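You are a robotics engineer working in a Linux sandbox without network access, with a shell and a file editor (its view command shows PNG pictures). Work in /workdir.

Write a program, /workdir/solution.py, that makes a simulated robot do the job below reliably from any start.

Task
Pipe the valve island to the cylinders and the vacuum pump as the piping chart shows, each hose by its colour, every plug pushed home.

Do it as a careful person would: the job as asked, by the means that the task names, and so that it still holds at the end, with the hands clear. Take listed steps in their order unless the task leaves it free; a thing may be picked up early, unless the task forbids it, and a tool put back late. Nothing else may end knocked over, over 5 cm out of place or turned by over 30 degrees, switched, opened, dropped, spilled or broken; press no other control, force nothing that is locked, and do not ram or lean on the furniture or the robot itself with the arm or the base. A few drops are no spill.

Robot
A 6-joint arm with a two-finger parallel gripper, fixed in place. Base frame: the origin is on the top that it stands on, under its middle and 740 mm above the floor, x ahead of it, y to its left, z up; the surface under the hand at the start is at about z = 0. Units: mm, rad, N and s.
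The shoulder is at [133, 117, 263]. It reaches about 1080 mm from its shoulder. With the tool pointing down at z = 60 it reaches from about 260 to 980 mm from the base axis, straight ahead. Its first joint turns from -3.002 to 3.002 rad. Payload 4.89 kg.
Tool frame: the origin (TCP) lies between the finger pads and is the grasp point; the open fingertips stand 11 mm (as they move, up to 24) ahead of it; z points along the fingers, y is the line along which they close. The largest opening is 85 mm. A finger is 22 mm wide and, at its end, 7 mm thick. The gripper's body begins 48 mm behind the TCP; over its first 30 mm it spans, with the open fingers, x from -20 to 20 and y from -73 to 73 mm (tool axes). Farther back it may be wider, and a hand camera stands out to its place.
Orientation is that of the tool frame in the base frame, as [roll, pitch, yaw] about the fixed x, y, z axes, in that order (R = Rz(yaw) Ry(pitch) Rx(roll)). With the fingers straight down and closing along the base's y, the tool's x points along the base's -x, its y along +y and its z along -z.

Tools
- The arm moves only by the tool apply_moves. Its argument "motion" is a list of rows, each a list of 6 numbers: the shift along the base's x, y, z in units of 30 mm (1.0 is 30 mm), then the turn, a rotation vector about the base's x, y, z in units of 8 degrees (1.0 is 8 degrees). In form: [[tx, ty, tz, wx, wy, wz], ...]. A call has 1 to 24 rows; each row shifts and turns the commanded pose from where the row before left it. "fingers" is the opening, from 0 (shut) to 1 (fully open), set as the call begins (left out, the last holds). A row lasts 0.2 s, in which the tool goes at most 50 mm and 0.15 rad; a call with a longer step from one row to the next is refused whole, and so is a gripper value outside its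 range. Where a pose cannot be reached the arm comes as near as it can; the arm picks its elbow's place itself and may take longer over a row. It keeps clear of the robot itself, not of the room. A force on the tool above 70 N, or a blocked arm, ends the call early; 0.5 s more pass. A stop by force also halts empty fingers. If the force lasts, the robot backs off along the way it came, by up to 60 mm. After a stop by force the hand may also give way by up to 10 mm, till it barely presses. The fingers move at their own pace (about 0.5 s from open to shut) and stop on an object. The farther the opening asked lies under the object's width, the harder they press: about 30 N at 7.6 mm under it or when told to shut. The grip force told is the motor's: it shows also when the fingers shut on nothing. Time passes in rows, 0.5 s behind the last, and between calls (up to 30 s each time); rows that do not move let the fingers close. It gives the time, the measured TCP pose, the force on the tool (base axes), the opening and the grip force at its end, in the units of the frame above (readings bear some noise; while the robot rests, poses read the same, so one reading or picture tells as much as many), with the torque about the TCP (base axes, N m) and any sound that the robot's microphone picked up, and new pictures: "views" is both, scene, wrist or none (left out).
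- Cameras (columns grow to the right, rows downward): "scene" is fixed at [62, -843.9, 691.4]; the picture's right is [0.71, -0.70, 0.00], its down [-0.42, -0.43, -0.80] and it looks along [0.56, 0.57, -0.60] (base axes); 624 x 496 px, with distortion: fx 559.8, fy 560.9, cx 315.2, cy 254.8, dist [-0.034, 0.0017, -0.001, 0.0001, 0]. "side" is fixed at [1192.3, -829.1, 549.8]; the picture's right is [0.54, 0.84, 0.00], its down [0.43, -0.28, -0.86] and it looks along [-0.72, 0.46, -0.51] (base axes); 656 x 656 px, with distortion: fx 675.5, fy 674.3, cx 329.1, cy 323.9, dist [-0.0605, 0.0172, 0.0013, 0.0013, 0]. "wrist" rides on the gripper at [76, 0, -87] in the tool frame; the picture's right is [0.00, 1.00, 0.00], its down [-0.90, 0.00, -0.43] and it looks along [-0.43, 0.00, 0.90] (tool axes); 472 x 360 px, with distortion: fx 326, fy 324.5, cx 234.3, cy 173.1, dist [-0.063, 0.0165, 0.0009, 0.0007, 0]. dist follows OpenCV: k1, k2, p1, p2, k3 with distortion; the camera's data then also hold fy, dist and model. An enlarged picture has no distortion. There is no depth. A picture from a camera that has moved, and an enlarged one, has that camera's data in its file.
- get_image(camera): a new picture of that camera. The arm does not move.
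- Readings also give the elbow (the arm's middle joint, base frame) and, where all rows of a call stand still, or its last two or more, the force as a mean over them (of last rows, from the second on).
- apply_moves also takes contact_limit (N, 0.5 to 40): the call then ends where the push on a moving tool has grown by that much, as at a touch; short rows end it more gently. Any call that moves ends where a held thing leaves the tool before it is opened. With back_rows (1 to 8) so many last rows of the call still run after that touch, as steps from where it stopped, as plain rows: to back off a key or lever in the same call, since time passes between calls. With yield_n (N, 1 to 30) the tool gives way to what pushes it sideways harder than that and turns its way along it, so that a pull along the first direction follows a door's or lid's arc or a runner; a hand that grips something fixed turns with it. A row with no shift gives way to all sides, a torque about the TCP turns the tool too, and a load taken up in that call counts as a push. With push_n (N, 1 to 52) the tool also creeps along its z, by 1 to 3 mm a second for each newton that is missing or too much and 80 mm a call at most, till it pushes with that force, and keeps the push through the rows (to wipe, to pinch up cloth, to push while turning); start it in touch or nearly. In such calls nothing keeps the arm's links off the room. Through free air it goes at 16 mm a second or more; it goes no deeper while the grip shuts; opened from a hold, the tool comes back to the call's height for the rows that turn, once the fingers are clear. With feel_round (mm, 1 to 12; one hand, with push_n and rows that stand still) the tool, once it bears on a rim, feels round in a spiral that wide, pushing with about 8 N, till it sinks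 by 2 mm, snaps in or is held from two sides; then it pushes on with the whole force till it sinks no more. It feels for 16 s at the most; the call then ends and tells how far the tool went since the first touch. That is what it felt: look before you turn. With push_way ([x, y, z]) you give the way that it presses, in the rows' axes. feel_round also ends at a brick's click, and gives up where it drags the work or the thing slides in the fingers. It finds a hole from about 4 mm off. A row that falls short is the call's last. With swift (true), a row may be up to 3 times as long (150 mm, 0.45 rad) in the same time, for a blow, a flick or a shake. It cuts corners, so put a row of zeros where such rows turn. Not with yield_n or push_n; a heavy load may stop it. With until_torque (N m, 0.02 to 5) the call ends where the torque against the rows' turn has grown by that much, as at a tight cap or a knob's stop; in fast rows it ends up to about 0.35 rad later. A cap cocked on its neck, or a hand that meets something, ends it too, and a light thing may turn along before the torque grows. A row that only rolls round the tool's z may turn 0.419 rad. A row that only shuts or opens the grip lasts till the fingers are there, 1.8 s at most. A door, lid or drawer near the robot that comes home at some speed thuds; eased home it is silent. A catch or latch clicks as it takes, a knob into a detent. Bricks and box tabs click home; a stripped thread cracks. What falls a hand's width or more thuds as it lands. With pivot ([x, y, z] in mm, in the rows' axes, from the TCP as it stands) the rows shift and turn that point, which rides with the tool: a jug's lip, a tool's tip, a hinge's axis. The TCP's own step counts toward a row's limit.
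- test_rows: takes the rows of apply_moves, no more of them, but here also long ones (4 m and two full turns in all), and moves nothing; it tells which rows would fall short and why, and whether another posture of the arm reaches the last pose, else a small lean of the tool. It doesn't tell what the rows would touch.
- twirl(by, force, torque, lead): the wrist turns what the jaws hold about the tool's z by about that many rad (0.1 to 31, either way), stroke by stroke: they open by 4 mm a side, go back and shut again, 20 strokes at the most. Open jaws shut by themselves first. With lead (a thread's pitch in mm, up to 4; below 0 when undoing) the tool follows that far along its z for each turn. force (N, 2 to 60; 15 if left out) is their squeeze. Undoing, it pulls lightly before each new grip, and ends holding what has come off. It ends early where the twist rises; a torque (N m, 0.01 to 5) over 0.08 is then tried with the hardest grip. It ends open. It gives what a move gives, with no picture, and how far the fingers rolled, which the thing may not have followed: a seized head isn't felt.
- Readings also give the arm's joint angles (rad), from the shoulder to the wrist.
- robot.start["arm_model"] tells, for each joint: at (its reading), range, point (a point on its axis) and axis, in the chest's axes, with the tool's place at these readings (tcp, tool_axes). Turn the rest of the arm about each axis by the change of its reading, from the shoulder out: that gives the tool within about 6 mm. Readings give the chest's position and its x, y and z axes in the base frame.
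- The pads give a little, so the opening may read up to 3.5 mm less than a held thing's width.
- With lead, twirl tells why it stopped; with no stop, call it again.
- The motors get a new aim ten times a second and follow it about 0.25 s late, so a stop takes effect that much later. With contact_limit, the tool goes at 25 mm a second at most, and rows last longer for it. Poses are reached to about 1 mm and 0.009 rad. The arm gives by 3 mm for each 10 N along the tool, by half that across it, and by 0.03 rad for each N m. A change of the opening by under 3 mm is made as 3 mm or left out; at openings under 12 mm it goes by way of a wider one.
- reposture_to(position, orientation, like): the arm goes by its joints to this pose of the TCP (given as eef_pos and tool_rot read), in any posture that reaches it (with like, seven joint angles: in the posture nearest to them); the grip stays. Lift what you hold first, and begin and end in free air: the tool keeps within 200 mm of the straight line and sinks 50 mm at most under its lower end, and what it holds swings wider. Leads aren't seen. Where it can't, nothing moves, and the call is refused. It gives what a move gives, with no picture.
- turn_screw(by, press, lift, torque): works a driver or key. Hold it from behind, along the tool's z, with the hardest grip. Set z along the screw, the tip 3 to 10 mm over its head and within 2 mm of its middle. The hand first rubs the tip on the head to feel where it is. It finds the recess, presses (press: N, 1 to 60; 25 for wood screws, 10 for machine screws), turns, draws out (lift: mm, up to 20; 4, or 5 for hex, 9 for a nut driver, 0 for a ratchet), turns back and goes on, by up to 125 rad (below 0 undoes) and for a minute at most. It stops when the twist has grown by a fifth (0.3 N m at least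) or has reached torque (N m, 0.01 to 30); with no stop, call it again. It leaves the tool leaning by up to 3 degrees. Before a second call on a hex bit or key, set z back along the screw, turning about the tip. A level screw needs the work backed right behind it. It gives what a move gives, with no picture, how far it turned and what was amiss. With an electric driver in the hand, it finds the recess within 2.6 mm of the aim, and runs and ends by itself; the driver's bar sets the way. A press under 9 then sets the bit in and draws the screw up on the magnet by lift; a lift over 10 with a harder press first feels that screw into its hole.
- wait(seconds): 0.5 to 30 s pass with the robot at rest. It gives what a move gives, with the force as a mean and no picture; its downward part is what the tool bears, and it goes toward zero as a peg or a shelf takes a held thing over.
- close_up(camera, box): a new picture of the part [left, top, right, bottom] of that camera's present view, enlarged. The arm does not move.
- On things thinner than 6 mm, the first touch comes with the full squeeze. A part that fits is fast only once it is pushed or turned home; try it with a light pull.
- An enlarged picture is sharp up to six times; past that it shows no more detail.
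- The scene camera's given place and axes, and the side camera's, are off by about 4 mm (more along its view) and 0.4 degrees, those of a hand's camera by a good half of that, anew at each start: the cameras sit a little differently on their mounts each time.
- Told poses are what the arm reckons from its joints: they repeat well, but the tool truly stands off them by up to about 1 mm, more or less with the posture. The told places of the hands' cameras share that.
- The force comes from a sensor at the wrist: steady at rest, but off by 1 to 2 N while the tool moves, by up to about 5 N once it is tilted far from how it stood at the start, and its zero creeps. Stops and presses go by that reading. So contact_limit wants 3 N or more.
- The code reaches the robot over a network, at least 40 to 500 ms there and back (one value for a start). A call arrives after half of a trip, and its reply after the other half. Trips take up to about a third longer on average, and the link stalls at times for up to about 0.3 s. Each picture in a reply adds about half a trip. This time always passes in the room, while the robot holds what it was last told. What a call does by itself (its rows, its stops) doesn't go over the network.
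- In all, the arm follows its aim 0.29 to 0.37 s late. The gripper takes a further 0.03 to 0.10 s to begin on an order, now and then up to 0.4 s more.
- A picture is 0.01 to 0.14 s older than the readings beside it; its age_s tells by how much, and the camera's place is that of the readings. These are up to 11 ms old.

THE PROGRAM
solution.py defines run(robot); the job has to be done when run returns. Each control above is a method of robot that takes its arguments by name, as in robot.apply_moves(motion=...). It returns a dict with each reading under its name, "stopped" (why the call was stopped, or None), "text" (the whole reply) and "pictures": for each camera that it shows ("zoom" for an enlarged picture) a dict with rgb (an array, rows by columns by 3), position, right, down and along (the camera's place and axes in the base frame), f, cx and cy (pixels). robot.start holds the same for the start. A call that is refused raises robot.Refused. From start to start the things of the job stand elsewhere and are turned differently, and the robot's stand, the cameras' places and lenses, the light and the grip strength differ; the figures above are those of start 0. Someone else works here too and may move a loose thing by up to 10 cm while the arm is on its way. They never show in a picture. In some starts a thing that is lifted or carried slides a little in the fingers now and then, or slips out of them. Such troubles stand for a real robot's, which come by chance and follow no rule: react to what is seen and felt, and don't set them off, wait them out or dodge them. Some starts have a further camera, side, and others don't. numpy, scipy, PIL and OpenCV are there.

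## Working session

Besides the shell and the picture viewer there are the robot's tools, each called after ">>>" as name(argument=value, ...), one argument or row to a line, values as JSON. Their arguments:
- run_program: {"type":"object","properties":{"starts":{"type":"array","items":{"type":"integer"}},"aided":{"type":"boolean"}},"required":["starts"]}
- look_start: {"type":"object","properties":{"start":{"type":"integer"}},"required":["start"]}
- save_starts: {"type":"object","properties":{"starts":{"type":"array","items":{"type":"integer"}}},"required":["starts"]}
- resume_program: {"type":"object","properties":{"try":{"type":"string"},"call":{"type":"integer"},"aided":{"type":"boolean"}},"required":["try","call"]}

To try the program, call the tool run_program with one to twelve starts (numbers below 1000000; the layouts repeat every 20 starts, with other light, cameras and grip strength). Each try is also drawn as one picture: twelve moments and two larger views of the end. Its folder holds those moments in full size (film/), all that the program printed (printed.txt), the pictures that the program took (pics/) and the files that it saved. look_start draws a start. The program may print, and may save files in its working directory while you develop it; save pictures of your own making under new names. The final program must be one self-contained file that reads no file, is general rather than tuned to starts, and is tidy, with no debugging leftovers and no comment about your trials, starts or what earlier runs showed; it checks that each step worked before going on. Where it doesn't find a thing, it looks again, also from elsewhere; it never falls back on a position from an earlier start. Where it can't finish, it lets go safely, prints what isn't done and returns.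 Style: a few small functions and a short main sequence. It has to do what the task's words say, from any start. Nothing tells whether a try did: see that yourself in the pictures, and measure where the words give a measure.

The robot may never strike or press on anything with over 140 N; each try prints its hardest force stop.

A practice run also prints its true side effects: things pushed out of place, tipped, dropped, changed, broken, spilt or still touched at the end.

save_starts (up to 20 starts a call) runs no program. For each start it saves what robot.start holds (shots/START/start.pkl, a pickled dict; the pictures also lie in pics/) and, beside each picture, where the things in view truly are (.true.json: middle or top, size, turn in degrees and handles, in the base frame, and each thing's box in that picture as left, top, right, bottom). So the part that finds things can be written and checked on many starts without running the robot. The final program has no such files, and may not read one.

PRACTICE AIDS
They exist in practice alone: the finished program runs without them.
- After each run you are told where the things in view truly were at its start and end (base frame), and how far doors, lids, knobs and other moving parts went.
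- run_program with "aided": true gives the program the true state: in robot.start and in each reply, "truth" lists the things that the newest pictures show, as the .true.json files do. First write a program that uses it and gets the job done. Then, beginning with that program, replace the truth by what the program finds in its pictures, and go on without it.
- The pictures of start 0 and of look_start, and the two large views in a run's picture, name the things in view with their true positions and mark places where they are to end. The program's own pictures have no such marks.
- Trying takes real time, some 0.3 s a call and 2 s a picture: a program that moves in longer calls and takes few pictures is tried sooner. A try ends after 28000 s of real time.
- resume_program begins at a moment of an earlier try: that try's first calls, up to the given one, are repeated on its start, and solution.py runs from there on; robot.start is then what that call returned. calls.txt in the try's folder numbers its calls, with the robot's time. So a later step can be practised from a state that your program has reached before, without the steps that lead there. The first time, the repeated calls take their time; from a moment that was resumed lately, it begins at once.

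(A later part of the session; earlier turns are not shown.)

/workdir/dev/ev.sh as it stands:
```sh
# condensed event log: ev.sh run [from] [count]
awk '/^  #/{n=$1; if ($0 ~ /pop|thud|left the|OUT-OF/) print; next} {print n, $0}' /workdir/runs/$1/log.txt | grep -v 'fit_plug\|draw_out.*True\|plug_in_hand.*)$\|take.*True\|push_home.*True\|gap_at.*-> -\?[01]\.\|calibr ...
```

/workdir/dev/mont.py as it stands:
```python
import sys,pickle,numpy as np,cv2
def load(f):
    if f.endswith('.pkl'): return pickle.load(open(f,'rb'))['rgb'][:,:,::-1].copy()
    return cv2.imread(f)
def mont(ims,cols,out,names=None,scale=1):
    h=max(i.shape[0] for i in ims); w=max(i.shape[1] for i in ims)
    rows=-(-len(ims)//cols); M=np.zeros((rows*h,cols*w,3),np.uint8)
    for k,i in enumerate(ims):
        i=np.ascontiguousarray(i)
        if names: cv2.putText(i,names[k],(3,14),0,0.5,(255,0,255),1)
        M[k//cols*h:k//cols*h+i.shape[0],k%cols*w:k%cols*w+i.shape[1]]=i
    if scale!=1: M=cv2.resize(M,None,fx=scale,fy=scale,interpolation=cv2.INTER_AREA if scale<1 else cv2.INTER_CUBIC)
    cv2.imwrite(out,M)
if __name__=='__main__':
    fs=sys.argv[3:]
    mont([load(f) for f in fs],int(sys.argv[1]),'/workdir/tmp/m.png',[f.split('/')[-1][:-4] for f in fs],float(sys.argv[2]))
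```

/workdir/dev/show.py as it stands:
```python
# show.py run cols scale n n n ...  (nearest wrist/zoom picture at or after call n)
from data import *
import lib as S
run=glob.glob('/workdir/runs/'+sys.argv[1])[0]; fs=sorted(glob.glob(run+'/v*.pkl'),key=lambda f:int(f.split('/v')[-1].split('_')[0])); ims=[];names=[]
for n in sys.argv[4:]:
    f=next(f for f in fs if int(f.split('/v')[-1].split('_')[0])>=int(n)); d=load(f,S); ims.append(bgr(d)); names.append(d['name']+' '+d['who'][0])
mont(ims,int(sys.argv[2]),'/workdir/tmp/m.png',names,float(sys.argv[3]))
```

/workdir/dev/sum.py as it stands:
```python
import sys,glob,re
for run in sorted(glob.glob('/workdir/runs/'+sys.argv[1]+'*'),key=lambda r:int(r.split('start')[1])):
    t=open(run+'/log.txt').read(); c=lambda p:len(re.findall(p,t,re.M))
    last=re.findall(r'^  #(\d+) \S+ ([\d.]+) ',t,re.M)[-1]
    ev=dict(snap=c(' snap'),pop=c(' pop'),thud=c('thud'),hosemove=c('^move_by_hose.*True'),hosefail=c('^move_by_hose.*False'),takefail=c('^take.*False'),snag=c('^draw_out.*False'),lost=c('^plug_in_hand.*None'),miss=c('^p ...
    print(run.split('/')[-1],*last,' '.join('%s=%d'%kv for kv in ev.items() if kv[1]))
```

```bash
cd /workdir; cat dev/data.py; python dev/sum.py 009; python dev/sum.py 008; ls runs/009_start13 | head -20
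```

```text
import sys,glob,pickle,numpy as np,cv2
sys.path.insert(0,'/workdir'); sys.path.insert(0,'/workdir/dev')
from mont import mont
def load(f,S):
    d=pickle.load(open(f,'rb')); d['pic']['rgb']=cv2.imdecode(d['pic']['rgb'],1); d['view']=S.View(d['pic'],d['frame'],d['mount']); d['f']=f
    d['name']=f.split('/')[-2].split('start')[1]+':'+f.split('/')[-1][1:4]
    fr=d['frame']; d['p']=(np.array(d['reply']['eef_pos'])-[*fr[:2],0])@S.turn(fr[2]); d['R']=S.turn(-fr[2])@S.Rotation.from_euler('xyz',d['reply']['tool_rot']).as_matrix()
    T=d['truth'] or []; T=T['things'] if isinstance(T,dict) else T
    d['plugs']=[(t['name'].split()[0],(np.array(t['centre'])-[*fr[:2],0])@S.turn(fr[2]),t['yaw'],t['tilt']) for t in T if 'plug' in t['name']]
    return d
def bgr(d): return np.ascontiguousarray(d['pic']['rgb'][:,:,::-1])
009_start1 243 489.3 snap=10 hosemove=1 hosefail=1 takefail=1 insp=1
009_start8 244 499.9 snap=10 hosemove=2 hosefail=1 takefail=1 snag=1 insp=1
009_start13 281 548.9 snap=10 hosemove=2 hosefail=3 takefail=3 insp=1 unseen=1
009_start14 231 512.7 snap=10 hosemove=1 insp=1
009_start16 227 437.6 snap=10 hosemove=1 hosefail=1 takefail=1 insp=1 unseen=2
009_start18 215 510.8 snap=10 hosemove=1 insp=1
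008_start0 232 477.3 snap=10 hosemove=2 insp=1
008_start6 198 444.1 snap=10 insp=1
008_start10 204 405.0 snap=10 hosemove=1 insp=1
008_start12 234 458.7 snap=10 hosemove=1 miss=1 press=1 insp=1
008_start13 516 967.0 snap=11 pop=1 hosemove=14 takefail=4 snag=9 insp=3 nogap=1
008_start15 219 459.4 snap=10 hosemove=2 insp=1
008_start16 621 1089.5 snap=11 pop=1 hosemove=15 hosefail=17 takefail=17 snag=14 press=3 insp=5 nogap=1
008_start17 204 404.1 snap=10 hosemove=1 insp=1
calls.txt
film
film.png
log.txt
pics
printed.txt
solution.py
v003_wrist.pkl
v005_wrist.pkl
v007_wrist.pkl
v009_wrist.pkl
v011_wrist.pkl
v013_wrist.pkl
v015_wrist.pkl
v016_zoom.pkl
v023_wrist.pkl
v024_zoom.pkl
v031_wrist.pkl
v033_wrist.pkl
v034_zoom.pkl
```

View /workdir/start0/pics/000_scene.png

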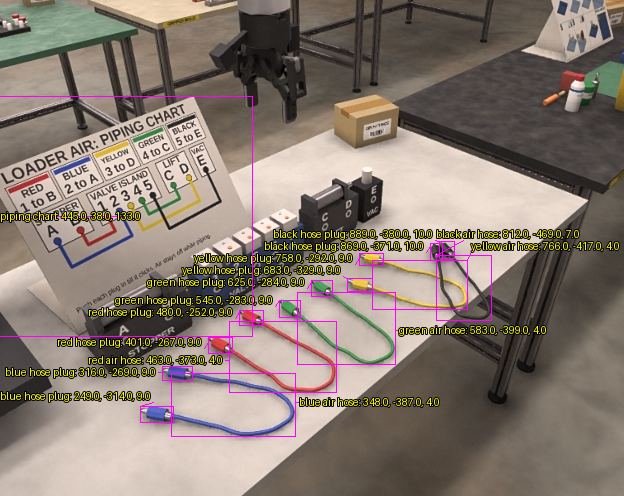

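```bash
cd /workdir && sh dev/ev.sh 009_start13; echo; sh dev/ev.sh 009_start1 | grep -A14 yellow | head -40
```

```text
#11 == (green (4 C))
#15 look ((green [ 16 -55] 6.91 0.97 1.67))
#15    grip ([ 17 -66 26 6 30 0 ] 29)
#29 plug_in (green C ) -> True
#33 look ((green [-39 -60] 42.73 0.97 1.66))
#33    grip ([-31 -68 26 42 30 0 ] 29)
#47 plug_in (green 4 ) -> True
#47 == (red (B 1))
#51 look ((red [ -76 -145 9] 15.88 0.99 1.43))
#51    grip ([ -73 -156 26 15 30 0 ] 29)
#65 plug_in (red B ) -> True
#69 look ((red [ 92 -170] -71.69 0.97 -1.40))
#69    grip None
#69    hosegrip ([ 33 -183 25 -80 10 0 ] -80.69 [0 0 0])
#80 put_down ([ -67 -193 28 -59 10 0 ]) -> None
#80    hosemove True
#84 look ((red [ -13 -160] -67.70 0.97 1.53))
#84    grip ([ -24 -165 26 -67 30 0 ] 29)
#98 plug_in (red 1 ) -> True
#98 == (yellow (3 D))
#102 look ((yellow [108 -79 9] 19.30 0.98 1.31))
#102    grip ([112 -90 26 19 30 0 ] 29)
#116 plug_in (yellow 3 ) -> True
#120 look ((yellow [186 -27] -15 0 0.00))
#120    grip None
#120    hosegrip ([165 -93 25 -21 10 0 ] -21 [-25 9 0 ])
#127 take ([165 -93 25 -21 10 0 ] 16 (1.50 8) [-25 9 0 ]) -> False
#127    hosemove False
#131 look ((yellow [204 -26 9] -23.03 0.92 2.29))
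#131    grip None
#131    hosegrip ([174 -90 25 -26 10 0 ] -26.03 [ 24 -11 0 ])
#139 take ([174 -90 25 -26 10 0 ] 16 (1.50 8) [ 24 -11 0 ]) -> False
#139    hosemove False
#143 look ((yellow [207 -23] -36 0.91 0.00))
#143    grip None
#143    hosegrip ([161 -90 25 -36 10 0 ] -36 [-21 15 0 ])
#151 take ([161 -90 25 -36 10 0 ] 16 (1.50 8) [-21 15 0 ]) -> False
#151    hosemove False
#173 look ((yellow [167 -32] -30 0.81 0.00))
#173    grip None
#173    hosegrip ([137 -84 25 -30 10 0 ] -30 [0 0 0])
#184 put_down ([ 217 -122 28 -30 10 0 ]) -> None
#184    hosemove True
#188 look ((yellow [224 -87 9] -47.70 0.97 -6.52))
#188    grip ([215 -95 26 -47 30 0 ] 29)
#202 plug_in (yellow D ) -> True
#202 == (blue (A 2))
#206 look ((blue [-272 -47] -5.95 0.98 1.10))
#206    grip ([-273 -58 26 -5 30 0 ] 29)
#220 plug_in (blue 2 ) -> True
#224 look ((blue [-232 -104] 43.22 0.97 1.30))
#224    grip ([-224 -112 26 43 30 0 ] 29)
#238 plug_in (blue A ) -> True
#238 == (black (5 E))
#242 look ((black [ 243 -150] 5.19 0.98 1.86))
#242    grip ([ 244 -162 26 5 30 0 ] 29)
#256 plug_in (black 5 ) -> True
#260 look ((black [ 288 -136 9] -61.46 0.96 1.54))
#260    grip ([ 277 -141 26 -61 30 0 ] 29)
#274 plug_in (black E ) -> True
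#280 inspect (.) -> {'2', '3', 'A', 'E', '5', 'C', 'B', '4', 'D', '1'}
#281 cpu 51.344329028

#83 == (yellow (3 D))
#87 look ((yellow [132 -99 9] 4.20 0.98 1.05))
#87    grip ([ 133 -110 26 4 30 0 ] 29)
#101 plug_in (yellow 3 ) -> True
#105 look ((yellow [212 -24] -30 0.91 0.00))
#105    grip None
#105    hosegrip ([ 158 -131 25 -21 10 0 ] -21 [-25 9 0 ])
#113 take ([ 158 -131 25 -21 10 0 ] 16 (1.50 8) [-25 9 0 ]) -> False
#113    hosemove False
#135 look ((yellow [169 -35] -30 0.77 0.00))
#135    grip None
#135    hosegrip ([139 -87 25 -30 10 0 ] -30 [0 0 0])
#146 put_down ([ 89 -122 28 -30 10 0 ]) -> None
#146    hosemove True
#150 look ((yellow [122 -66] -26.17 0.97 -1.14))
#150    grip ([117 -77 26 -26 30 0 ] 29)
#164 plug_in (yellow D ) -> True
#164 == (blue (A 2))
#168 look ((blue [-269 -140] -29.93 0.98 1.53))
#168    grip ([-275 -150 26 -29 30 0 ] 29)
#182 plug_in (blue 2 ) -> True
#186 look ((blue [-242 -114] 57 0.98 0.00))
#186    grip ([-232 -121 26 57 30 0 ] 29)
#200 plug_in (blue A ) -> True
#200 == (black (5 E))
#204 look ((black [270 -69] -2.30 0.93 1.81))
#204    grip ([270 -80 26 -2 30 0 ] 29)
#218 plug_in (black 5 ) -> True
#222 look ((black [ 274 -104] -49.16 0.94 1.77))
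#222    grip ([ 266 -111 26 -49 30 0 ] 29)
#236 plug_in (black E ) -> True
```

```bash
cd /workdir/dev && python show.py 009_start13 3 1.0 119 130 142 172 187 && sed -n '/#120/,/#128/p' ../runs/009_start13/log.txt | cut -c1-170
```

```text
  #120 look_closely/look_at 240.0 [170.5 -82.4  99.3 -15.2  29.8   0.1] F [-0.3, 0.6, 0.4] w 85.3   
look_closely (. (yellow [186.8 -27.1   9. ] -15 0.79 0.00)) -> (. (yellow [186.8 -27.1   9. ] -15 0 0.00))
plan_body_grip (. . (yellow [186.8 -27.1   9. ] -15 0 0.00) 25) -> None
plan_hose_grip (. . (yellow [186.8 -27.1   9. ] -15 0 0.00)) -> ([165.3 -93.9  25.4 -21.   10.    0. ] -21 [-25.2   9.7   0. ])
  #123 move_by_hose/take 243.6 [139.9 -84.5  90.7 -20.4  10.2  -0.1] F [0.1, 0.7, -0.1] w 16.4   
  #124 move_by_hose/take 248.0 [165.3 -93.9  32.3 -21.3   9.9   0.1] F [-1.8, 0.8, 1.9] w 16.1 stopped in row 5: the force on the tool   
  #125 move_by_hose/take 249.2 [165.2 -93.9  32.3 -21.3  10.    0.1] F [-0.8, 0.7, 0.8] w 0.0   
  #126 move_by_hose/take 250.3 [164.8 -93.5  32.2 -21.3  10.    0.1] F [-1.6, 1.7, 0.8] w 15.6   
  #127 move_by_hose/take 252.3 [164.4 -94.   91.6 -21.3  10.    0.1] F [-0.3, 0.5, 0.7] w 16.1   
take (. [165.3 -93.9  25.4 -21.   10.    0. ] 16 (1.50 8) [-25.2   9.7   0. ]) -> False
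move_by_hose (. . (yellow [186.8 -27.1   9. ] -15 0 0.00) D) -> False
  #129 survey/look_at 254.7 [ 232.  -213.9  215.7  -19.9   29.9    0.2] F [-0.3, 1.0, 0.2] w 85.3   
survey (. yellow (D)) -> (((yellow [204. -26.   9.] -24 0.83 0.00) D))
  #131 look_closely/look_at 257.4 [179.1 -76.8  99.5 -23.8  30.    0. ] F [0.0, 0.8, 1.1] w 85.3   
fit_plug (. [204. -26.   9.]) -> ([204.1 -26.5   9.5] [1.  2.3] 0.44)
fit_plug (. [203.2 -27.6  20. ]) -> ([204.  -26.5  10.5] [1.3 2.8] 0.40)
fit_plug (. [202.4 -29.2  31. ]) -> ([200.8 -30.9  30.8] [ 0.2 -2.5] 0.29)
fit_plug (. [201.6 -30.9  42. ]) -> ([203.6 -30.8  41.5] [-0.  -3.9] 0.27)
look_closely (. (yellow [204. -26.   9.] -24 0.83 0.00)) -> (. (yellow [204.1 -26.5   9.5] -23.03 0.92 2.29))
plan_body_grip (. . (yellow [204.1 -26.5   9.5] -23.03 0.92 2.29) 45) -> None
plan_hose_grip (. . (yellow [204.1 -26.5   9.5] -23.03 0.92 2.29)) -> ([174.9 -90.4  25.4 -26.   10.    0. ] -26.03 [ 24.3 -11.8   0. ])
  #135 move_by_hose/take 262.2 [ 199.5 -102.7   91.2  -26.3   10.2   -0.1] F [-0.3, 0.6, 0.2] w 16.4   
  #136 move_by_hose/take 266.9 [176.  -90.8  30.9 -26.2   9.7   0.2] F [0.5, 0.2, 2.4] w 16.1 stopped in row 5: the force on the tool   
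  #137 move_by_hose/take 268.1 [175.8 -91.2  30.  -26.2   9.7   0.2] F [-0.2, -0.1, 1.2] w 0.0   
  #138 move_by_hose/take 269.2 [176.1 -91.3  30.3 -26.2   9.8   0.2] F [1.3, 0.0, 1.3] w 15.6   
  #139 move_by_hose/take 271.2 [175.6 -90.7  90.4 -26.2   9.7   0.2] F [-0.1, 0.9, 0.1] w 16.1   
take (. [174.9 -90.4  25.4 -26.   10.    0. ] 16 (1.50 8) [ 24.3 -11.8   0. ]) -> False
move_by_hose (. . (yellow [204.1 -26.5   9.5] -23.03 0.92 2.29) D) -> False
  #141 survey/look_at 273.6 [ 231.8 -214.4  215.3  -20.2   30.2   -0.3] F [-0.2, 1.2, 0.3] w 85.3   
survey (. yellow (D)) -> (((yellow [206.8 -24.5   9. ] -33 0.82 0.00) D))
  #143 look_closely/look_at 276.3 [173.9 -71.   99.3 -32.6  30.1   0.3] F [-0.9, 0.5, 0.2] w 85.3   
fit_plug (. [207.4 -23.8   9. ]) -> ([206.9 -24.   10.3] [1.  7.1] 0.37)
fit_plug (. [206.3 -25.3  20. ]) -> ([206.5 -24.2  11.5] [2.  5.9] 0.34)
fit_plug (. [205.2 -26.9  31. ]) -> ([202.6 -28.1  31.2] [2.2 1. ] 0.31)
fit_plug (. [204.1 -28.4  42. ]) -> ([204.4 -28.2  42.2] [-0.2 -3.8] 0.27)
look_closely (. (yellow [206.8 -24.5   9. ] -33 0.82 0.00)) -> (. (yellow [207.4 -23.8   9. ] -36 0.91 0.00))
plan_body_grip (. . (yellow [207.4 -23.8   9. ] -36 0.91 0.00) 105) -> None
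plan_hose_grip (. . (yellow [207.4 -23.8   9. ] -36 0.91 0.00)) -> ([161.9 -90.   25.4 -36.   10.    0. ] -36 [-21.8  15.9   0. ])
  #147 move_by_hose/take 281.4 [139.9 -74.2  90.1 -36.2   9.8  -0.2] F [0.5, 0.3, 0.8] w 16.4   
  #148 move_by_hose/take 286.1 [162.2 -90.2  29.1 -36.1   9.9  -0.4] F [-1.3, 1.5, 7.3] w 16.1   
  #149 move_by_hose/take 287.2 [162.2 -90.5  26.6 -36.2  10.    0.1] F [-0.8, 0.4, 2.9] w 0.0   
  #150 move_by_hose/take 288.4 [162.  -90.4  26.9 -36.2  10.   -0. ] F [-1.0, 1.6, 4.1] w 15.6   
  #151 move_by_hose/take 290.3 [162.6 -90.   85.4 -36.2  10.    0.1] F [-0.2, 0.8, 0.5] w 16.1   
take (. [161.9 -90.   25.4 -36.   10.    0. ] 16 (1.50 8) [-21.8  15.9   0. ]) -> False
move_by_hose (. . (yellow [207.4 -23.8   9. ] -36 0.91 0.00) D) -> False
  #153 survey/look_at 292.8 [ 231.6 -214.3  215.4  -19.8   30.1    0. ] F [0.8, 1.3, 0.1] w 85.3   
  #155 survey/look_at 295.1 [ 308.  -204.5  215.3  -40.    29.8   -0.3] F [-0.8, 1.1, 1.3] w 85.3   
  #157 survey/look_at 298.3 [  -1.3 -218.   215.8   -0.3   30.2    0.2] F [-0.6, 0.9, 0.2] w 85.3   
  #159 survey/look_at 301.0 [-172.  -217.1  214.8    0.3   29.9   -0.1] F [-0.2, 0.5, 0.4] w 85.3   
  #161 survey/look_at 303.5 [-342.1 -217.6  215.6    0.1   29.9   -0.1] F [0.2, 0.2, 1.0] w 85.3   
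  #163 survey/look_at 307.9 [ 201.9 -235.1  174.6  -20.2   54.9    0. ] F [-1.4, 1.5, 0.2] w 85.3   
  #165 survey/look_at 310.1 [ 252.8 -212.2  175.2  -39.8   55.4   -0.1] F [-1.2, 2.2, 0.9] w 85.3   
  #167 survey/look_at 313.2 [  -2.2 -243.8  175.4    0.    54.8    0.2] F [-0.6, 1.8, -0.1] w 85.3   
  #169 survey/look_at 315.8 [-171.8 -243.8  174.8    0.2   55.    -0.1] F [-0.9, 1.5, 0.2] w 85.3   
  #171 survey/look_at 318.5 [-342.2 -243.8  176.    -0.4   55.    -0.1] F [0.1, 1.6, -0.4] w 85.3   
survey (. yellow (D)) -> (((yellow [165.1 -32.2   9. ] -27 0.64 0.00) D))
  #173 look_closely/look_at 322.6 [137.3 -82.4  99.5 -26.8  30.2   0. ] F [-0.7, 0.9, 1.9] w 85.3   
fit_plug (. [167.  -32.3   9. ]) -> ([167.3 -32.3   8.9] [ 0. -0.] 0.34)
fit_plug (. [166.  -33.9  20. ]) -> ([166.9 -32.6  10.7] [-0.2 -1.4] 0.31)
fit_plug (. [165.  -35.6  31. ]) -> ([160.8 -46.5  31. ] [ 3.5 -9.7] 0.24)
fit_plug (. [163.9 -37.2  42. ]) -> ([169.5 -35.9  46.4] [ 0.  15.9] 0.28)
look_closely (. (yellow [165.1 -32.2   9. ] -27 0.64 0.00)) -> (. (yellow [167.  -32.3   9. ] -30 0.81 0.00))
plan_body_grip (. . (yellow [167.  -32.3   9. ] -30 0.81 0.00) 205) -> None
plan_hose_grip (. . (yellow [167.  -32.3   9. ] -30 0.81 0.00)) -> ([137.5 -84.9  25.4 -30.   10.    0. ] -30 [0. 0. 0.])
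  #177 move_by_hose/take 327.3 [137.3 -84.8  89.8 -30.4   9.8  -0.2] F [0.2, 0.8, 0.0] w 16.1   
  #178 move_by_hose/take 331.1 [138.2 -85.2  26.7 -29.9   9.9   0.3] F [-1.4, 2.1, 5.3] w 16.1   
  #179 move_by_hose/take 332.2 [138.4 -85.3  26.6 -29.8   9.9   0.1] F [0.3, -0.2, 5.5] w 4.7   
take (. [137.5 -84.9  25.4 -30.   10.    0. ] 16 (1.50 8) [0. 0. 0.]) -> True
  #180 move_by_hose/draw_out 337.7 [ 127.5 -124.4   97.2  -29.9    9.9    0.3] F [0.3, 0.5, 0.4] w 4.7   
draw_out (. [-10.  -40.1   0. ]) -> True
  #181 move_by_hose/put_down 342.4 [ 216.9 -122.9   85.   -29.9   10.3   -0.2] F [-0.8, 0.7, 0.4] w 4.7   
  #182 move_by_hose/put_down 345.7 [ 217.5 -123.6   28.3  -29.9   10.2   -0.2] F [-0.7, 0.2, 1.0] w 4.7   
  #183 move_by_hose/put_down 346.8 [ 217.4 -123.6   28.3  -29.9   10.2   -0.2] F [-0.5, 0.2, 1.2] w 14.8   
  #184 move_by_hose/put_down 348.8 [ 217.4 -123.    93.2  -30.    10.2   -0.2] F [-0.1, 0.9, -0.2] w 14.8   
put_down (. [ 217.5 -122.6   28.4  -30.    10.     0. ]) -> None
move_by_hose (. . (yellow [167.  -32.3   9. ] -30 0.81 0.00) D) -> True
  #186 survey/look_at 351.0 [ 231.8 -214.1  214.9  -19.8   30.     0.1] F [-0.7, 1.3, 0.8] w 85.3   
survey (. yellow (D)) -> (((yellow [224.6 -86.8   9. ] -51 0.93 0.00) D))
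  #188 look_closely/look_at 353.5 [ 178.9 -121.1  100.2  -51.    30.1    0.1] F [-1.2, 1.0, 0.9] w 85.3   
fit_plug (. [225.2 -86.7   9. ]) -> ([224.2 -87.7   9.3] [ 0.3 -6.5] 0.46)
fit_plug (. [223.7 -87.8  20. ]) -> ([223.8 -88.1  11.6] [ 0.4 -7.9] 0.43)
fit_plug (. [222.1 -88.9  31. ]) -> ([222.  -90.8  25.8] [  2.7 -13.4] 0.28)
fit_plug (. [220.6 -90.   42. ]) -> ([218.4 -90.2  36.6] [ -2.8 -17.9] 0.24)
look_closely (. (yellow [224.6 -86.8   9. ] -51 0.93 0.00)) -> (. (yellow [224.2 -87.7   9.3] -47.70 0.97 -6.52))
plan_body_grip (. . (yellow [224.2 -87.7   9.3] -47.70 0.97 -6.52) 345) -> ([215.6 -95.5  26.9 -47.7  30.    0. ] 29)
  #191 fetch/take 357.5 [215.3 -95.7  89.7 -47.7  29.7  -0.4] F [-1.0, 0.6, 0.9] w 29.1   
  #192 fetch/take 361.1 [216.1 -95.1  27.4 -47.6  30.2   0.2] F [-0.8, 0.5, 1.3] w 29.1   
  #193 fetch/take 362.3 [216.1 -95.2  27.8 -47.6  30.2   0.2] F [-0.2, 1.6, 2.9] w 18.7   
take (. [215.6 -95.5  26.9 -47.7  30.    0. ] 29 (17 20.50)) -> True
  #194 fetch/draw_out 366.3 [215.9 -95.1  99.1 -47.6  30.2   0.2] F [-0.6, 1.0, 0.4] w 18.7   
draw_out (. [0 0 0]) -> True
  #196 fetch/plug_in 369.7 [250.  -81.1  83.6  -0.   29.7   0.2] F [-1.0, 0.0, 0.2] w 18.7   
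fit_plug (. [249.9 -70.3  65. ]) -> ([250.2 -69.4  67.9] [-0.4 -0.6] 0.56)
plug_in_hand (. . yellow ([ 0.2 -0.  21.5] [..])) -> ([ 2.4  0.  19.5] [..])
  #198 plug_in/push_home 373.0 [250.2 -47.3  64.7   0.6  37.6  -0.3] F [-0.4, 1.3, 0.3] w 18.7   
  #199 plug_in/push_home 374.6 [250.4 -34.4  65.2   0.5  37.1  -0.1] F [-0.7, -7.2, 2.8] w 18.7   
  #200 plug_in/push_home 377.4 [250.3 -28.3  65.3   0.2  36.4   0. ] F [-2.0, -1.0, 1.7] w 18.7 stopped in row 11: the force on the tool snap 
  #201 plug_in/push_home 378.5 [250.  -28.5  62.9   0.   37.3   0. ] F [-0.6, 0.0, 0.3] w 28.3   
  #202 plug_in/push_home 380.1 [250.4 -55.1  99.2   0.   37.3   0. ] F [-1.3, 0.8, 0.2] w 28.3   
push_home (. D [250.1 -28.2  64.    0.4  37.3  -0. ]) -> True
plug_in (. yellow D ([ 0.2 -0.  21.5] [..])) -> True
== (. blue (A 2))
  #204 survey/look_at 383.9 [-159.7 -217.7  215.1    0.1   30.1    0.2] F [-0.5, 1.1, 0.4] w 85.3   
survey (. blue (A 2)) -> (((blue [-273.   -45.9    9. ] -6 0.89 0.00) 2) ((blue [-353.   -37.9    9. ] -3 0.85 0.00) A))
  #206 look_closely/look_at 386.8 [-280.9 -102.9   99.6   -5.8   29.8    0.1] F [-0.7, 0.8, 0.4] w 85.3   
fit_plug (. [-273.   -45.9    9. ]) -> ([-272.6  -47.1    9. ] [0.1 1.1] 0.47)
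fit_plug (. [-273.2  -47.7   20. ]) -> ([-272.6  -47.1    9.4] [0.1 0.8] 0.43)
fit_plug (. [-273.4  -49.6   31. ]) -> ([-274.2  -50.5   25.5] [-1.5 -9.3] 0.26)
fit_plug (. [-273.7  -51.4   42. ]) -> ([-273.1  -48.4   47.7] [-0.4 17.4] 0.25)
look_closely (. (blue [-273.   -45.9    9. ] -6 0.89 0.00)) -> (. (blue [-272.6  -47.1    9. ] -5.95 0.98 1.10))
plan_body_grip (. . (blue [-272.6  -47.1    9. ] -5.95 0.98 1.10) 25) -> ([-273.8  -58.5   26.9   -5.9   30.     0. ] 29)
  #209 fetch/take 390.9 [-273.2  -59.3   90.9   -5.8   29.8    0.1] F [0.0, 0.4, -0.1] w 29.1   
  #210 fetch/take 394.6 [-273.9  -58.2   26.5   -6.2   30.2   -0.1] F [-0.6, 1.3, 0.7] w 29.6   
  #211 fetch/take 395.8 [-274.1  -58.3   27.    -6.2   30.2   -0. ] F [-2.1, 1.0, 2.3] w 18.7   
take (. [-273.8  -58.5   26.9   -5.9   30.     0. ] 29 (17 20.50)) -> True
  #212 fetch/draw_out 400.6 [-273.5  -82.8   98.4   -6.2   30.3   -0.1] F [-1.2, 1.2, -0.3] w 18.7   
draw_out (. [  0.  -24.9   0. ]) -> True
  #214 fetch/plug_in 411.7 [-45.  -81.6  82.8   0.   29.9  -0. ] F [-1.0, 0.7, 0.3] w 18.7   
fit_plug (. [-45.  -70.3  64.7]) -> ([-45.2 -70.2  65.7] [-0.2 -0.7] 0.55)
plug_in_hand (. . blue ([ 0.8  0.  21.3] [..])) -> ([ 1.4 -0.  20.5] [..])
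  #216 plug_in/push_home 415.1 [-45.2 -45.1  67.4   0.   29.9  -0. ] F [-0.3, -0.2, 1.5] w 18.7   
  #217 plug_in/push_home 416.7 [-44.6 -31.3  67.5   0.3  29.5  -0.1] F [0.7, -6.0, -0.5] w 18.7   
  #218 plug_in/push_home 419.4 [-44.6 -24.9  67.6   0.4  29.    0.1] F [0.2, -0.6, -1.1] w 18.7 stopped in row 11: the force on the tool snap 
  #219 plug_in/push_home 420.5 [-44.8 -24.5  66.8   0.4  29.7  -0. ] F [0.1, 0.5, 1.4] w 28.3   
  #220 plug_in/push_home 422.3 [-45.2 -47.1 106.4   0.4  29.7  -0. ] F [-0.6, 0.8, 0.3] w 28.3   
push_home (. 2 [-45.  -25.9  67.1   0.2  29.8  -0. ]) -> True
plug_in (. blue 2 ([ 0.8  0.  21.3] [..])) -> True
  #222 survey/look_at 425.3 [-272.  -216.8  215.2   -0.    30.2    0.1] F [0.1, 0.0, -0.4] w 85.3   
survey (. blue (A)) -> (((blue [-234. -104.    9.] 42 0.96 0.00) A))
  #224 look_closely/look_at 428.2 [-196.9 -148.6  100.1   42.1   29.8    0.1] F [-0.5, 0.5, 0.0] w 85.3   
fit_plug (. [-232.7 -104.7    9. ]) -> ([-232.  -104.5    9. ] [-1.8  1.3] 0.44)
fit_plug (. [-231.5 -106.1   20. ]) -> ([-232.  -104.6    9.5] [-1.8  0.9] 0.40)
fit_plug (. [-230.3 -107.5   31. ]) -> ([-228.9 -106.5   24.8] [-1.8 -9.7] 0.23)
fit_plug (. [-229.1 -108.8   42. ]) -> ([-226.3 -111.4   42.6] [-2.1 -8.4] 0.26)
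look_closely (. (blue [-234. -104.    9.] 42 0.96 0.00)) -> (. (blue [-232.  -104.5    9. ] 43.22 0.97 1.30))
plan_body_grip (. . (blue [-232.  -104.5    9. ] 43.22 0.97 1.30) 25) -> ([-224.1 -112.9   26.9   43.2   30.     0. ] 29)
  #227 fetch/take 432.5 [-224.  -112.8   90.    43.2   30.3    0.1] F [-0.6, 1.1, -0.2] w 29.1   
  #228 fetch/take 436.2 [-223.8 -113.    26.6   43.2   29.9    0.1] F [-0.4, 0.7, 0.6] w 29.1   
  #229 fetch/take 437.3 [-223.7 -113.1   27.1   43.2   30.     0.1] F [-0.3, 0.3, 2.5] w 18.7   
take (. [-224.1 -112.9   26.9   43.2   30.     0. ] 29 (17 20.50)) -> True
  #230 fetch/draw_out 441.4 [-224.1 -112.3   98.5   43.2   29.9    0.1] F [0.0, -0.1, -1.3] w 18.7   
draw_out (. [0 0 0]) -> True
  #232 fetch/plug_in 445.5 [-270.   -82.5   83.7    0.3   29.9   -0.1] F [0.0, 0.8, 0.4] w 18.7   
fit_plug (. [-270.1  -70.6   65.6]) -> ([-269.8  -70.7   66.5] [ 0.2 -1.7] 0.53)
plug_in_hand (. . blue ([ 1.3 -0.  21.7] [..])) -> ([ 1.7  0.  20.8] [..])
  #234 plug_in/push_home 448.7 [-269.8  -45.9   66.6   -0.1   30.6   -0.1] F [-0.6, 0.3, 0.3] w 18.7   
  #235 plug_in/push_home 450.3 [-269.9  -30.8   67.4   -0.2   29.8    0. ] F [1.7, -3.6, -0.9] w 18.7   
  #236 plug_in/push_home 453.2 [-269.9  -23.5   68.1   -0.2   28.3   -0. ] F [-0.5, -0.6, 0.1] w 18.7 stopped in row 11: the force on the tool snap 
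  #237 plug_in/push_home 454.3 [-269.9  -23.6   68.1   -0.2   28.3   -0. ] F [-0.7, 0.4, 0.2] w 28.3   
  #238 plug_in/push_home 456.1 [-270.1  -44.8  108.    -0.2   28.3   -0. ] F [-0.9, 1.1, 0.1] w 28.3   
push_home (. A [-270.   -26.5   67.1   -0.2   30.4    0. ]) -> True
plug_in (. blue A ([ 1.3 -0.  21.7] [..])) -> True
== (. black (5 E))
  #240 survey/look_at 460.1 [ 208.2 -217.6  215.4   -0.1   29.9   -0.1] F [-0.6, 0.5, -0.2] w 85.3   
survey (. black (5 E)) -> (((black [ 243.1 -150.9    9. ] 6 0.97 0.00) 5) ((black [ 322. -142.    9.] 6 0.91 0.00) E))
  #242 look_closely/look_at 462.8 [ 234.3 -206.4   99.6  -13.8   30.     0.2] F [-0.6, 0.3, 1.2] w 85.3   
fit_plug (. [ 243.  -150.1    9. ]) -> ([ 243.3 -150.8    9. ] [-0.8  1.9] 0.57)
fit_plug (. [ 242.9 -152.    20. ]) -> ([ 243.3 -151.1   10.2] [-0.9  0.9] 0.53)
fit_plug (. [ 242.8 -153.8   31. ]) -> ([ 244.1 -153.7   22.4] [ 0.4 -6.9] 0.32)
fit_plug (. [ 242.6 -155.7   42. ]) -> ([ 245.4 -157.7   42. ] [ -0.6 -17.6] 0.26)
look_closely (. (black [ 243.1 -150.9    9. ] 6 0.97 0.00)) -> (. (black [ 243.3 -150.8    9. ] 5.19 0.98 1.86))
plan_body_grip (. . (black [ 243.3 -150.8    9. ] 5.19 0.98 1.86) 25) -> ([ 244.3 -162.3   26.9    5.2   30.     0. ] 29)
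  #245 fetch/take 467.6 [ 243.9 -162.7   90.1    5.1   29.9   -0.1] F [-0.9, 0.8, -0.5] w 28.9   
  #246 fetch/take 471.3 [ 244.2 -162.1   27.     5.1   29.9   -0.1] F [-0.6, 0.6, 2.2] w 28.9   
  #247 fetch/take 472.7 [ 244.2 -162.3   27.5    5.    29.9   -0.1] F [-1.0, 0.9, 4.0] w 18.7   
take (. [ 244.3 -162.3   26.9    5.2   30.     0. ] 29 (17 20.50)) -> True
  #248 fetch/draw_out 476.7 [ 244.1 -162.    98.6    5.    29.9   -0.1] F [-0.2, 0.6, -0.7] w 18.7   
draw_out (. [0 0 0]) -> True
  #250 fetch/plug_in 485.6 [ 90.5 -81.8  84.1   0.3  30.   -0. ] F [-0.3, 0.3, -0.4] w 18.7   
fit_plug (. [ 90.4 -70.3  65.6]) -> ([ 90.4 -70.3  66.9] [ 0.2 -1.7] 0.59)
plug_in_hand (. . black ([ 0.8  0.  21.8] [..])) -> ([ 1.4 -0.  20.7] [..])
  #252 plug_in/push_home 488.8 [ 89.3 -45.4  66.3  -0.   30.   -0. ] F [-0.7, -0.1, 0.2] w 18.7   
  #253 plug_in/push_home 490.4 [ 90.1 -31.6  68.1  -0.5  29.2   0. ] F [-0.1, -6.9, -1.1] w 18.7   
  #254 plug_in/push_home 493.1 [ 90.  -25.4  68.4  -0.4  28.6  -0.1] F [-1.0, -1.2, -1.9] w 18.7 stopped in row 10: the force on the tool snap 
  #255 plug_in/push_home 494.5 [ 90.9 -24.8  68.   -0.4  29.6   0.3] F [-0.7, 0.3, 0.2] w 28.3   
  #256 plug_in/push_home 496.2 [ 90.2 -47.9 106.9  -0.5  29.5   0.2] F [-1.1, 0.5, 0.1] w 28.3   
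push_home (. 5 [ 90.  -26.   67.3  -0.2  29.7   0. ]) -> True
plug_in (. black 5 ([ 0.8  0.  21.8] [..])) -> True
  #258 survey/look_at 499.3 [ 298.1 -204.1  216.2  -40.    30.     0.1] F [-0.8, 0.9, 1.1] w 85.3   
survey (. black (E)) -> (((black [ 287.1 -138.5    9. ] -63 0.93 0.00) E))
  #260 look_closely/look_at 501.8 [ 235.2 -163.1   98.9  -62.9   30.2   -0.2] F [-0.4, -0.5, 0.6] w 85.3   
fit_plug (. [ 288.9 -135.5    9. ]) -> ([ 288.  -136.     9.3] [-1.5  1.5] 0.46)
fit_plug (. [ 287.  -136.4   20. ]) -> ([ 287.9 -136.1    9.8] [-1.5  1.1] 0.42)
fit_plug (. [ 285.1 -137.3   31. ]) -> ([ 284.5 -139.1   28.3] [ 0.4 -9.8] 0.28)
fit_plug (. [ 283.3 -138.2   42. ]) -> ([ 286.5 -137.6   46.9] [-2.2 19. ] 0.24)
look_closely (. (black [ 287.1 -138.5    9. ] -63 0.93 0.00)) -> (. (black [ 288.  -136.     9.3] -61.46 0.96 1.54))
plan_body_grip (. . (black [ 288.  -136.     9.3] -61.46 0.96 1.54) 25) -> ([ 277.9 -141.5   26.9  -61.5   30.     0. ] 29)
  #263 fetch/take 506.5 [ 277.8 -141.5   89.8  -61.8   30.    -0.1] F [-0.8, 0.5, 1.2] w 29.6   
  #264 fetch/take 510.2 [ 278.1 -142.    27.3  -61.3   30.    -0.1] F [-0.1, 1.2, 0.9] w 29.6   
  #265 fetch/take 511.3 [ 278.2 -142.1   27.7  -61.3   30.1   -0.1] F [-0.2, -0.1, 1.9] w 18.7   
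take (. [ 277.9 -141.5   26.9  -61.5   30.     0. ] 29 (17 20.50)) -> True
  #266 fetch/draw_out 515.4 [ 277.7 -141.4   99.3  -61.3   30.1   -0.1] F [-1.0, 0.5, -0.5] w 18.7   
draw_out (. [0 0 0]) -> True
  #268 fetch/plug_in 520.4 [326.7 -81.7  82.9  -0.1  29.8  -9.8] F [-0.9, 1.1, -0.4] w 18.7   
fit_plug (. [329.9 -70.2  64.7]) -> ([329.9 -69.6  65.9] [ 0.2 -1.2] 0.56)
plug_in_hand (. . black ([ 0.7 -0.  21.7] [..])) -> ([ 1.9  0.  21. ] [..])
  #270 plug_in/push_home 523.7 [327.  -45.8  67.1  -0.1  29.8  -9.8] F [-1.3, 0.6, -0.1] w 18.7   
  #271 plug_in/push_home 525.3 [326.8 -33.1  68.6  -0.2  29.4 -10.5] F [-1.3, -7.7, 0.6] w 18.7   
  #272 plug_in/push_home 528.1 [326.9 -27.1  68.6  -0.1  29.  -10.7] F [-1.8, -2.0, 1.9] w 18.7 stopped in row 11: the force on the tool snap 
  #273 plug_in/push_home 529.3 [327.  -27.1  67.5  -0.1  29.4 -10.3] F [-1.3, 0.5, 1.0] w 27.6   
  #274 plug_in/push_home 530.8 [319.9 -49.  105.8  -0.1  29.4 -10.3] F [-0.9, 1.3, 0.8] w 27.6   
push_home (. E [327.  -26.5  67.   -0.2  29.8 -10. ]) -> True
plug_in (. black E ([ 0.7 -0.  21.7] [..])) -> True
  #276 inspect/look_at 535.1 [-231.2  -75.4  132.9   -0.    45.4    0.1] F [-0.8, 1.3, 0.1] w 85.3   
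fit_plug (. [-270.   -14.5   50. ]) -> ([-271.   -13.4   50. ] [ 2.2 -0.5] 0.42)
gap_at (. A blue) -> -1.09
fit_plug (. [-190.   -14.5   50. ]) -> ([-190.2  -12.5   50.1] [1.5 6.3] 0.47)
gap_at (. B red) -> -1.96
  #278 inspect/look_at 539.2 [ -2.5 -76.4 131.8  -0.1  45.    0.1] F [-0.8, 1.0, 0.1] w 85.3   
fit_plug (. [-90.  -14.5  50. ]) -> ([-91.  -13.6  50.1] [-1.5  2.6] 0.36)
gap_at (. 1 red) -> -0.88
fit_plug (. [-45.  -14.5  50. ]) -> ([-46.9 -13.4  50. ] [0.7 4.7] 0.41)
gap_at (. 2 blue) -> -1.09
fit_plug (. [  0.  -14.5  50. ]) -> ([  0.3 -13.9  50.1] [0.1 0.6] 0.50)
gap_at (. 3 yellow) -> -0.65
fit_plug (. [ 45.  -14.5  50. ]) -> ([ 45.3 -14.5  50.2] [-1.8 -3.4] 0.43)
gap_at (. 4 green) -> -0.01
fit_plug (. [ 90.  -14.5  50. ]) -> ([ 90.3 -14.4  50. ] [1.3 0.2] 0.32)
gap_at (. 5 black) -> -0.08
  #280 inspect/look_at 545.3 [251.6 -76.5 132.2   0.2  45.1   0. ] F [-1.0, 0.3, 0.8] w 85.3   
fit_plug (. [180.  -14.5  50. ]) -> ([179.3 -15.2  50.6] [-1.3  5.6] 0.39)
gap_at (. C green) -> 0.68
fit_plug (. [250.  -14.5  50. ]) -> ([249.1 -14.6  50.2] [0.4 2.3] 0.57)
gap_at (. D yellow) -> 0.12
fit_plug (. [330.  -14.5  50. ]) -> ([330.  -15.2  50.1] [-0.5  1.8] 0.32)
gap_at (. E black) -> 0.69
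inspect (.) -> {'2', '3', 'A', 'E', '5', 'C', 'B', '4', 'D', '1'}
  #281 run/stand_clear 548.9 [251.5 -76.4 250.7   0.2  45.    0. ] F [-0.8, 0.2, 0.2] w 85.3   
cpu 51.344329028
```

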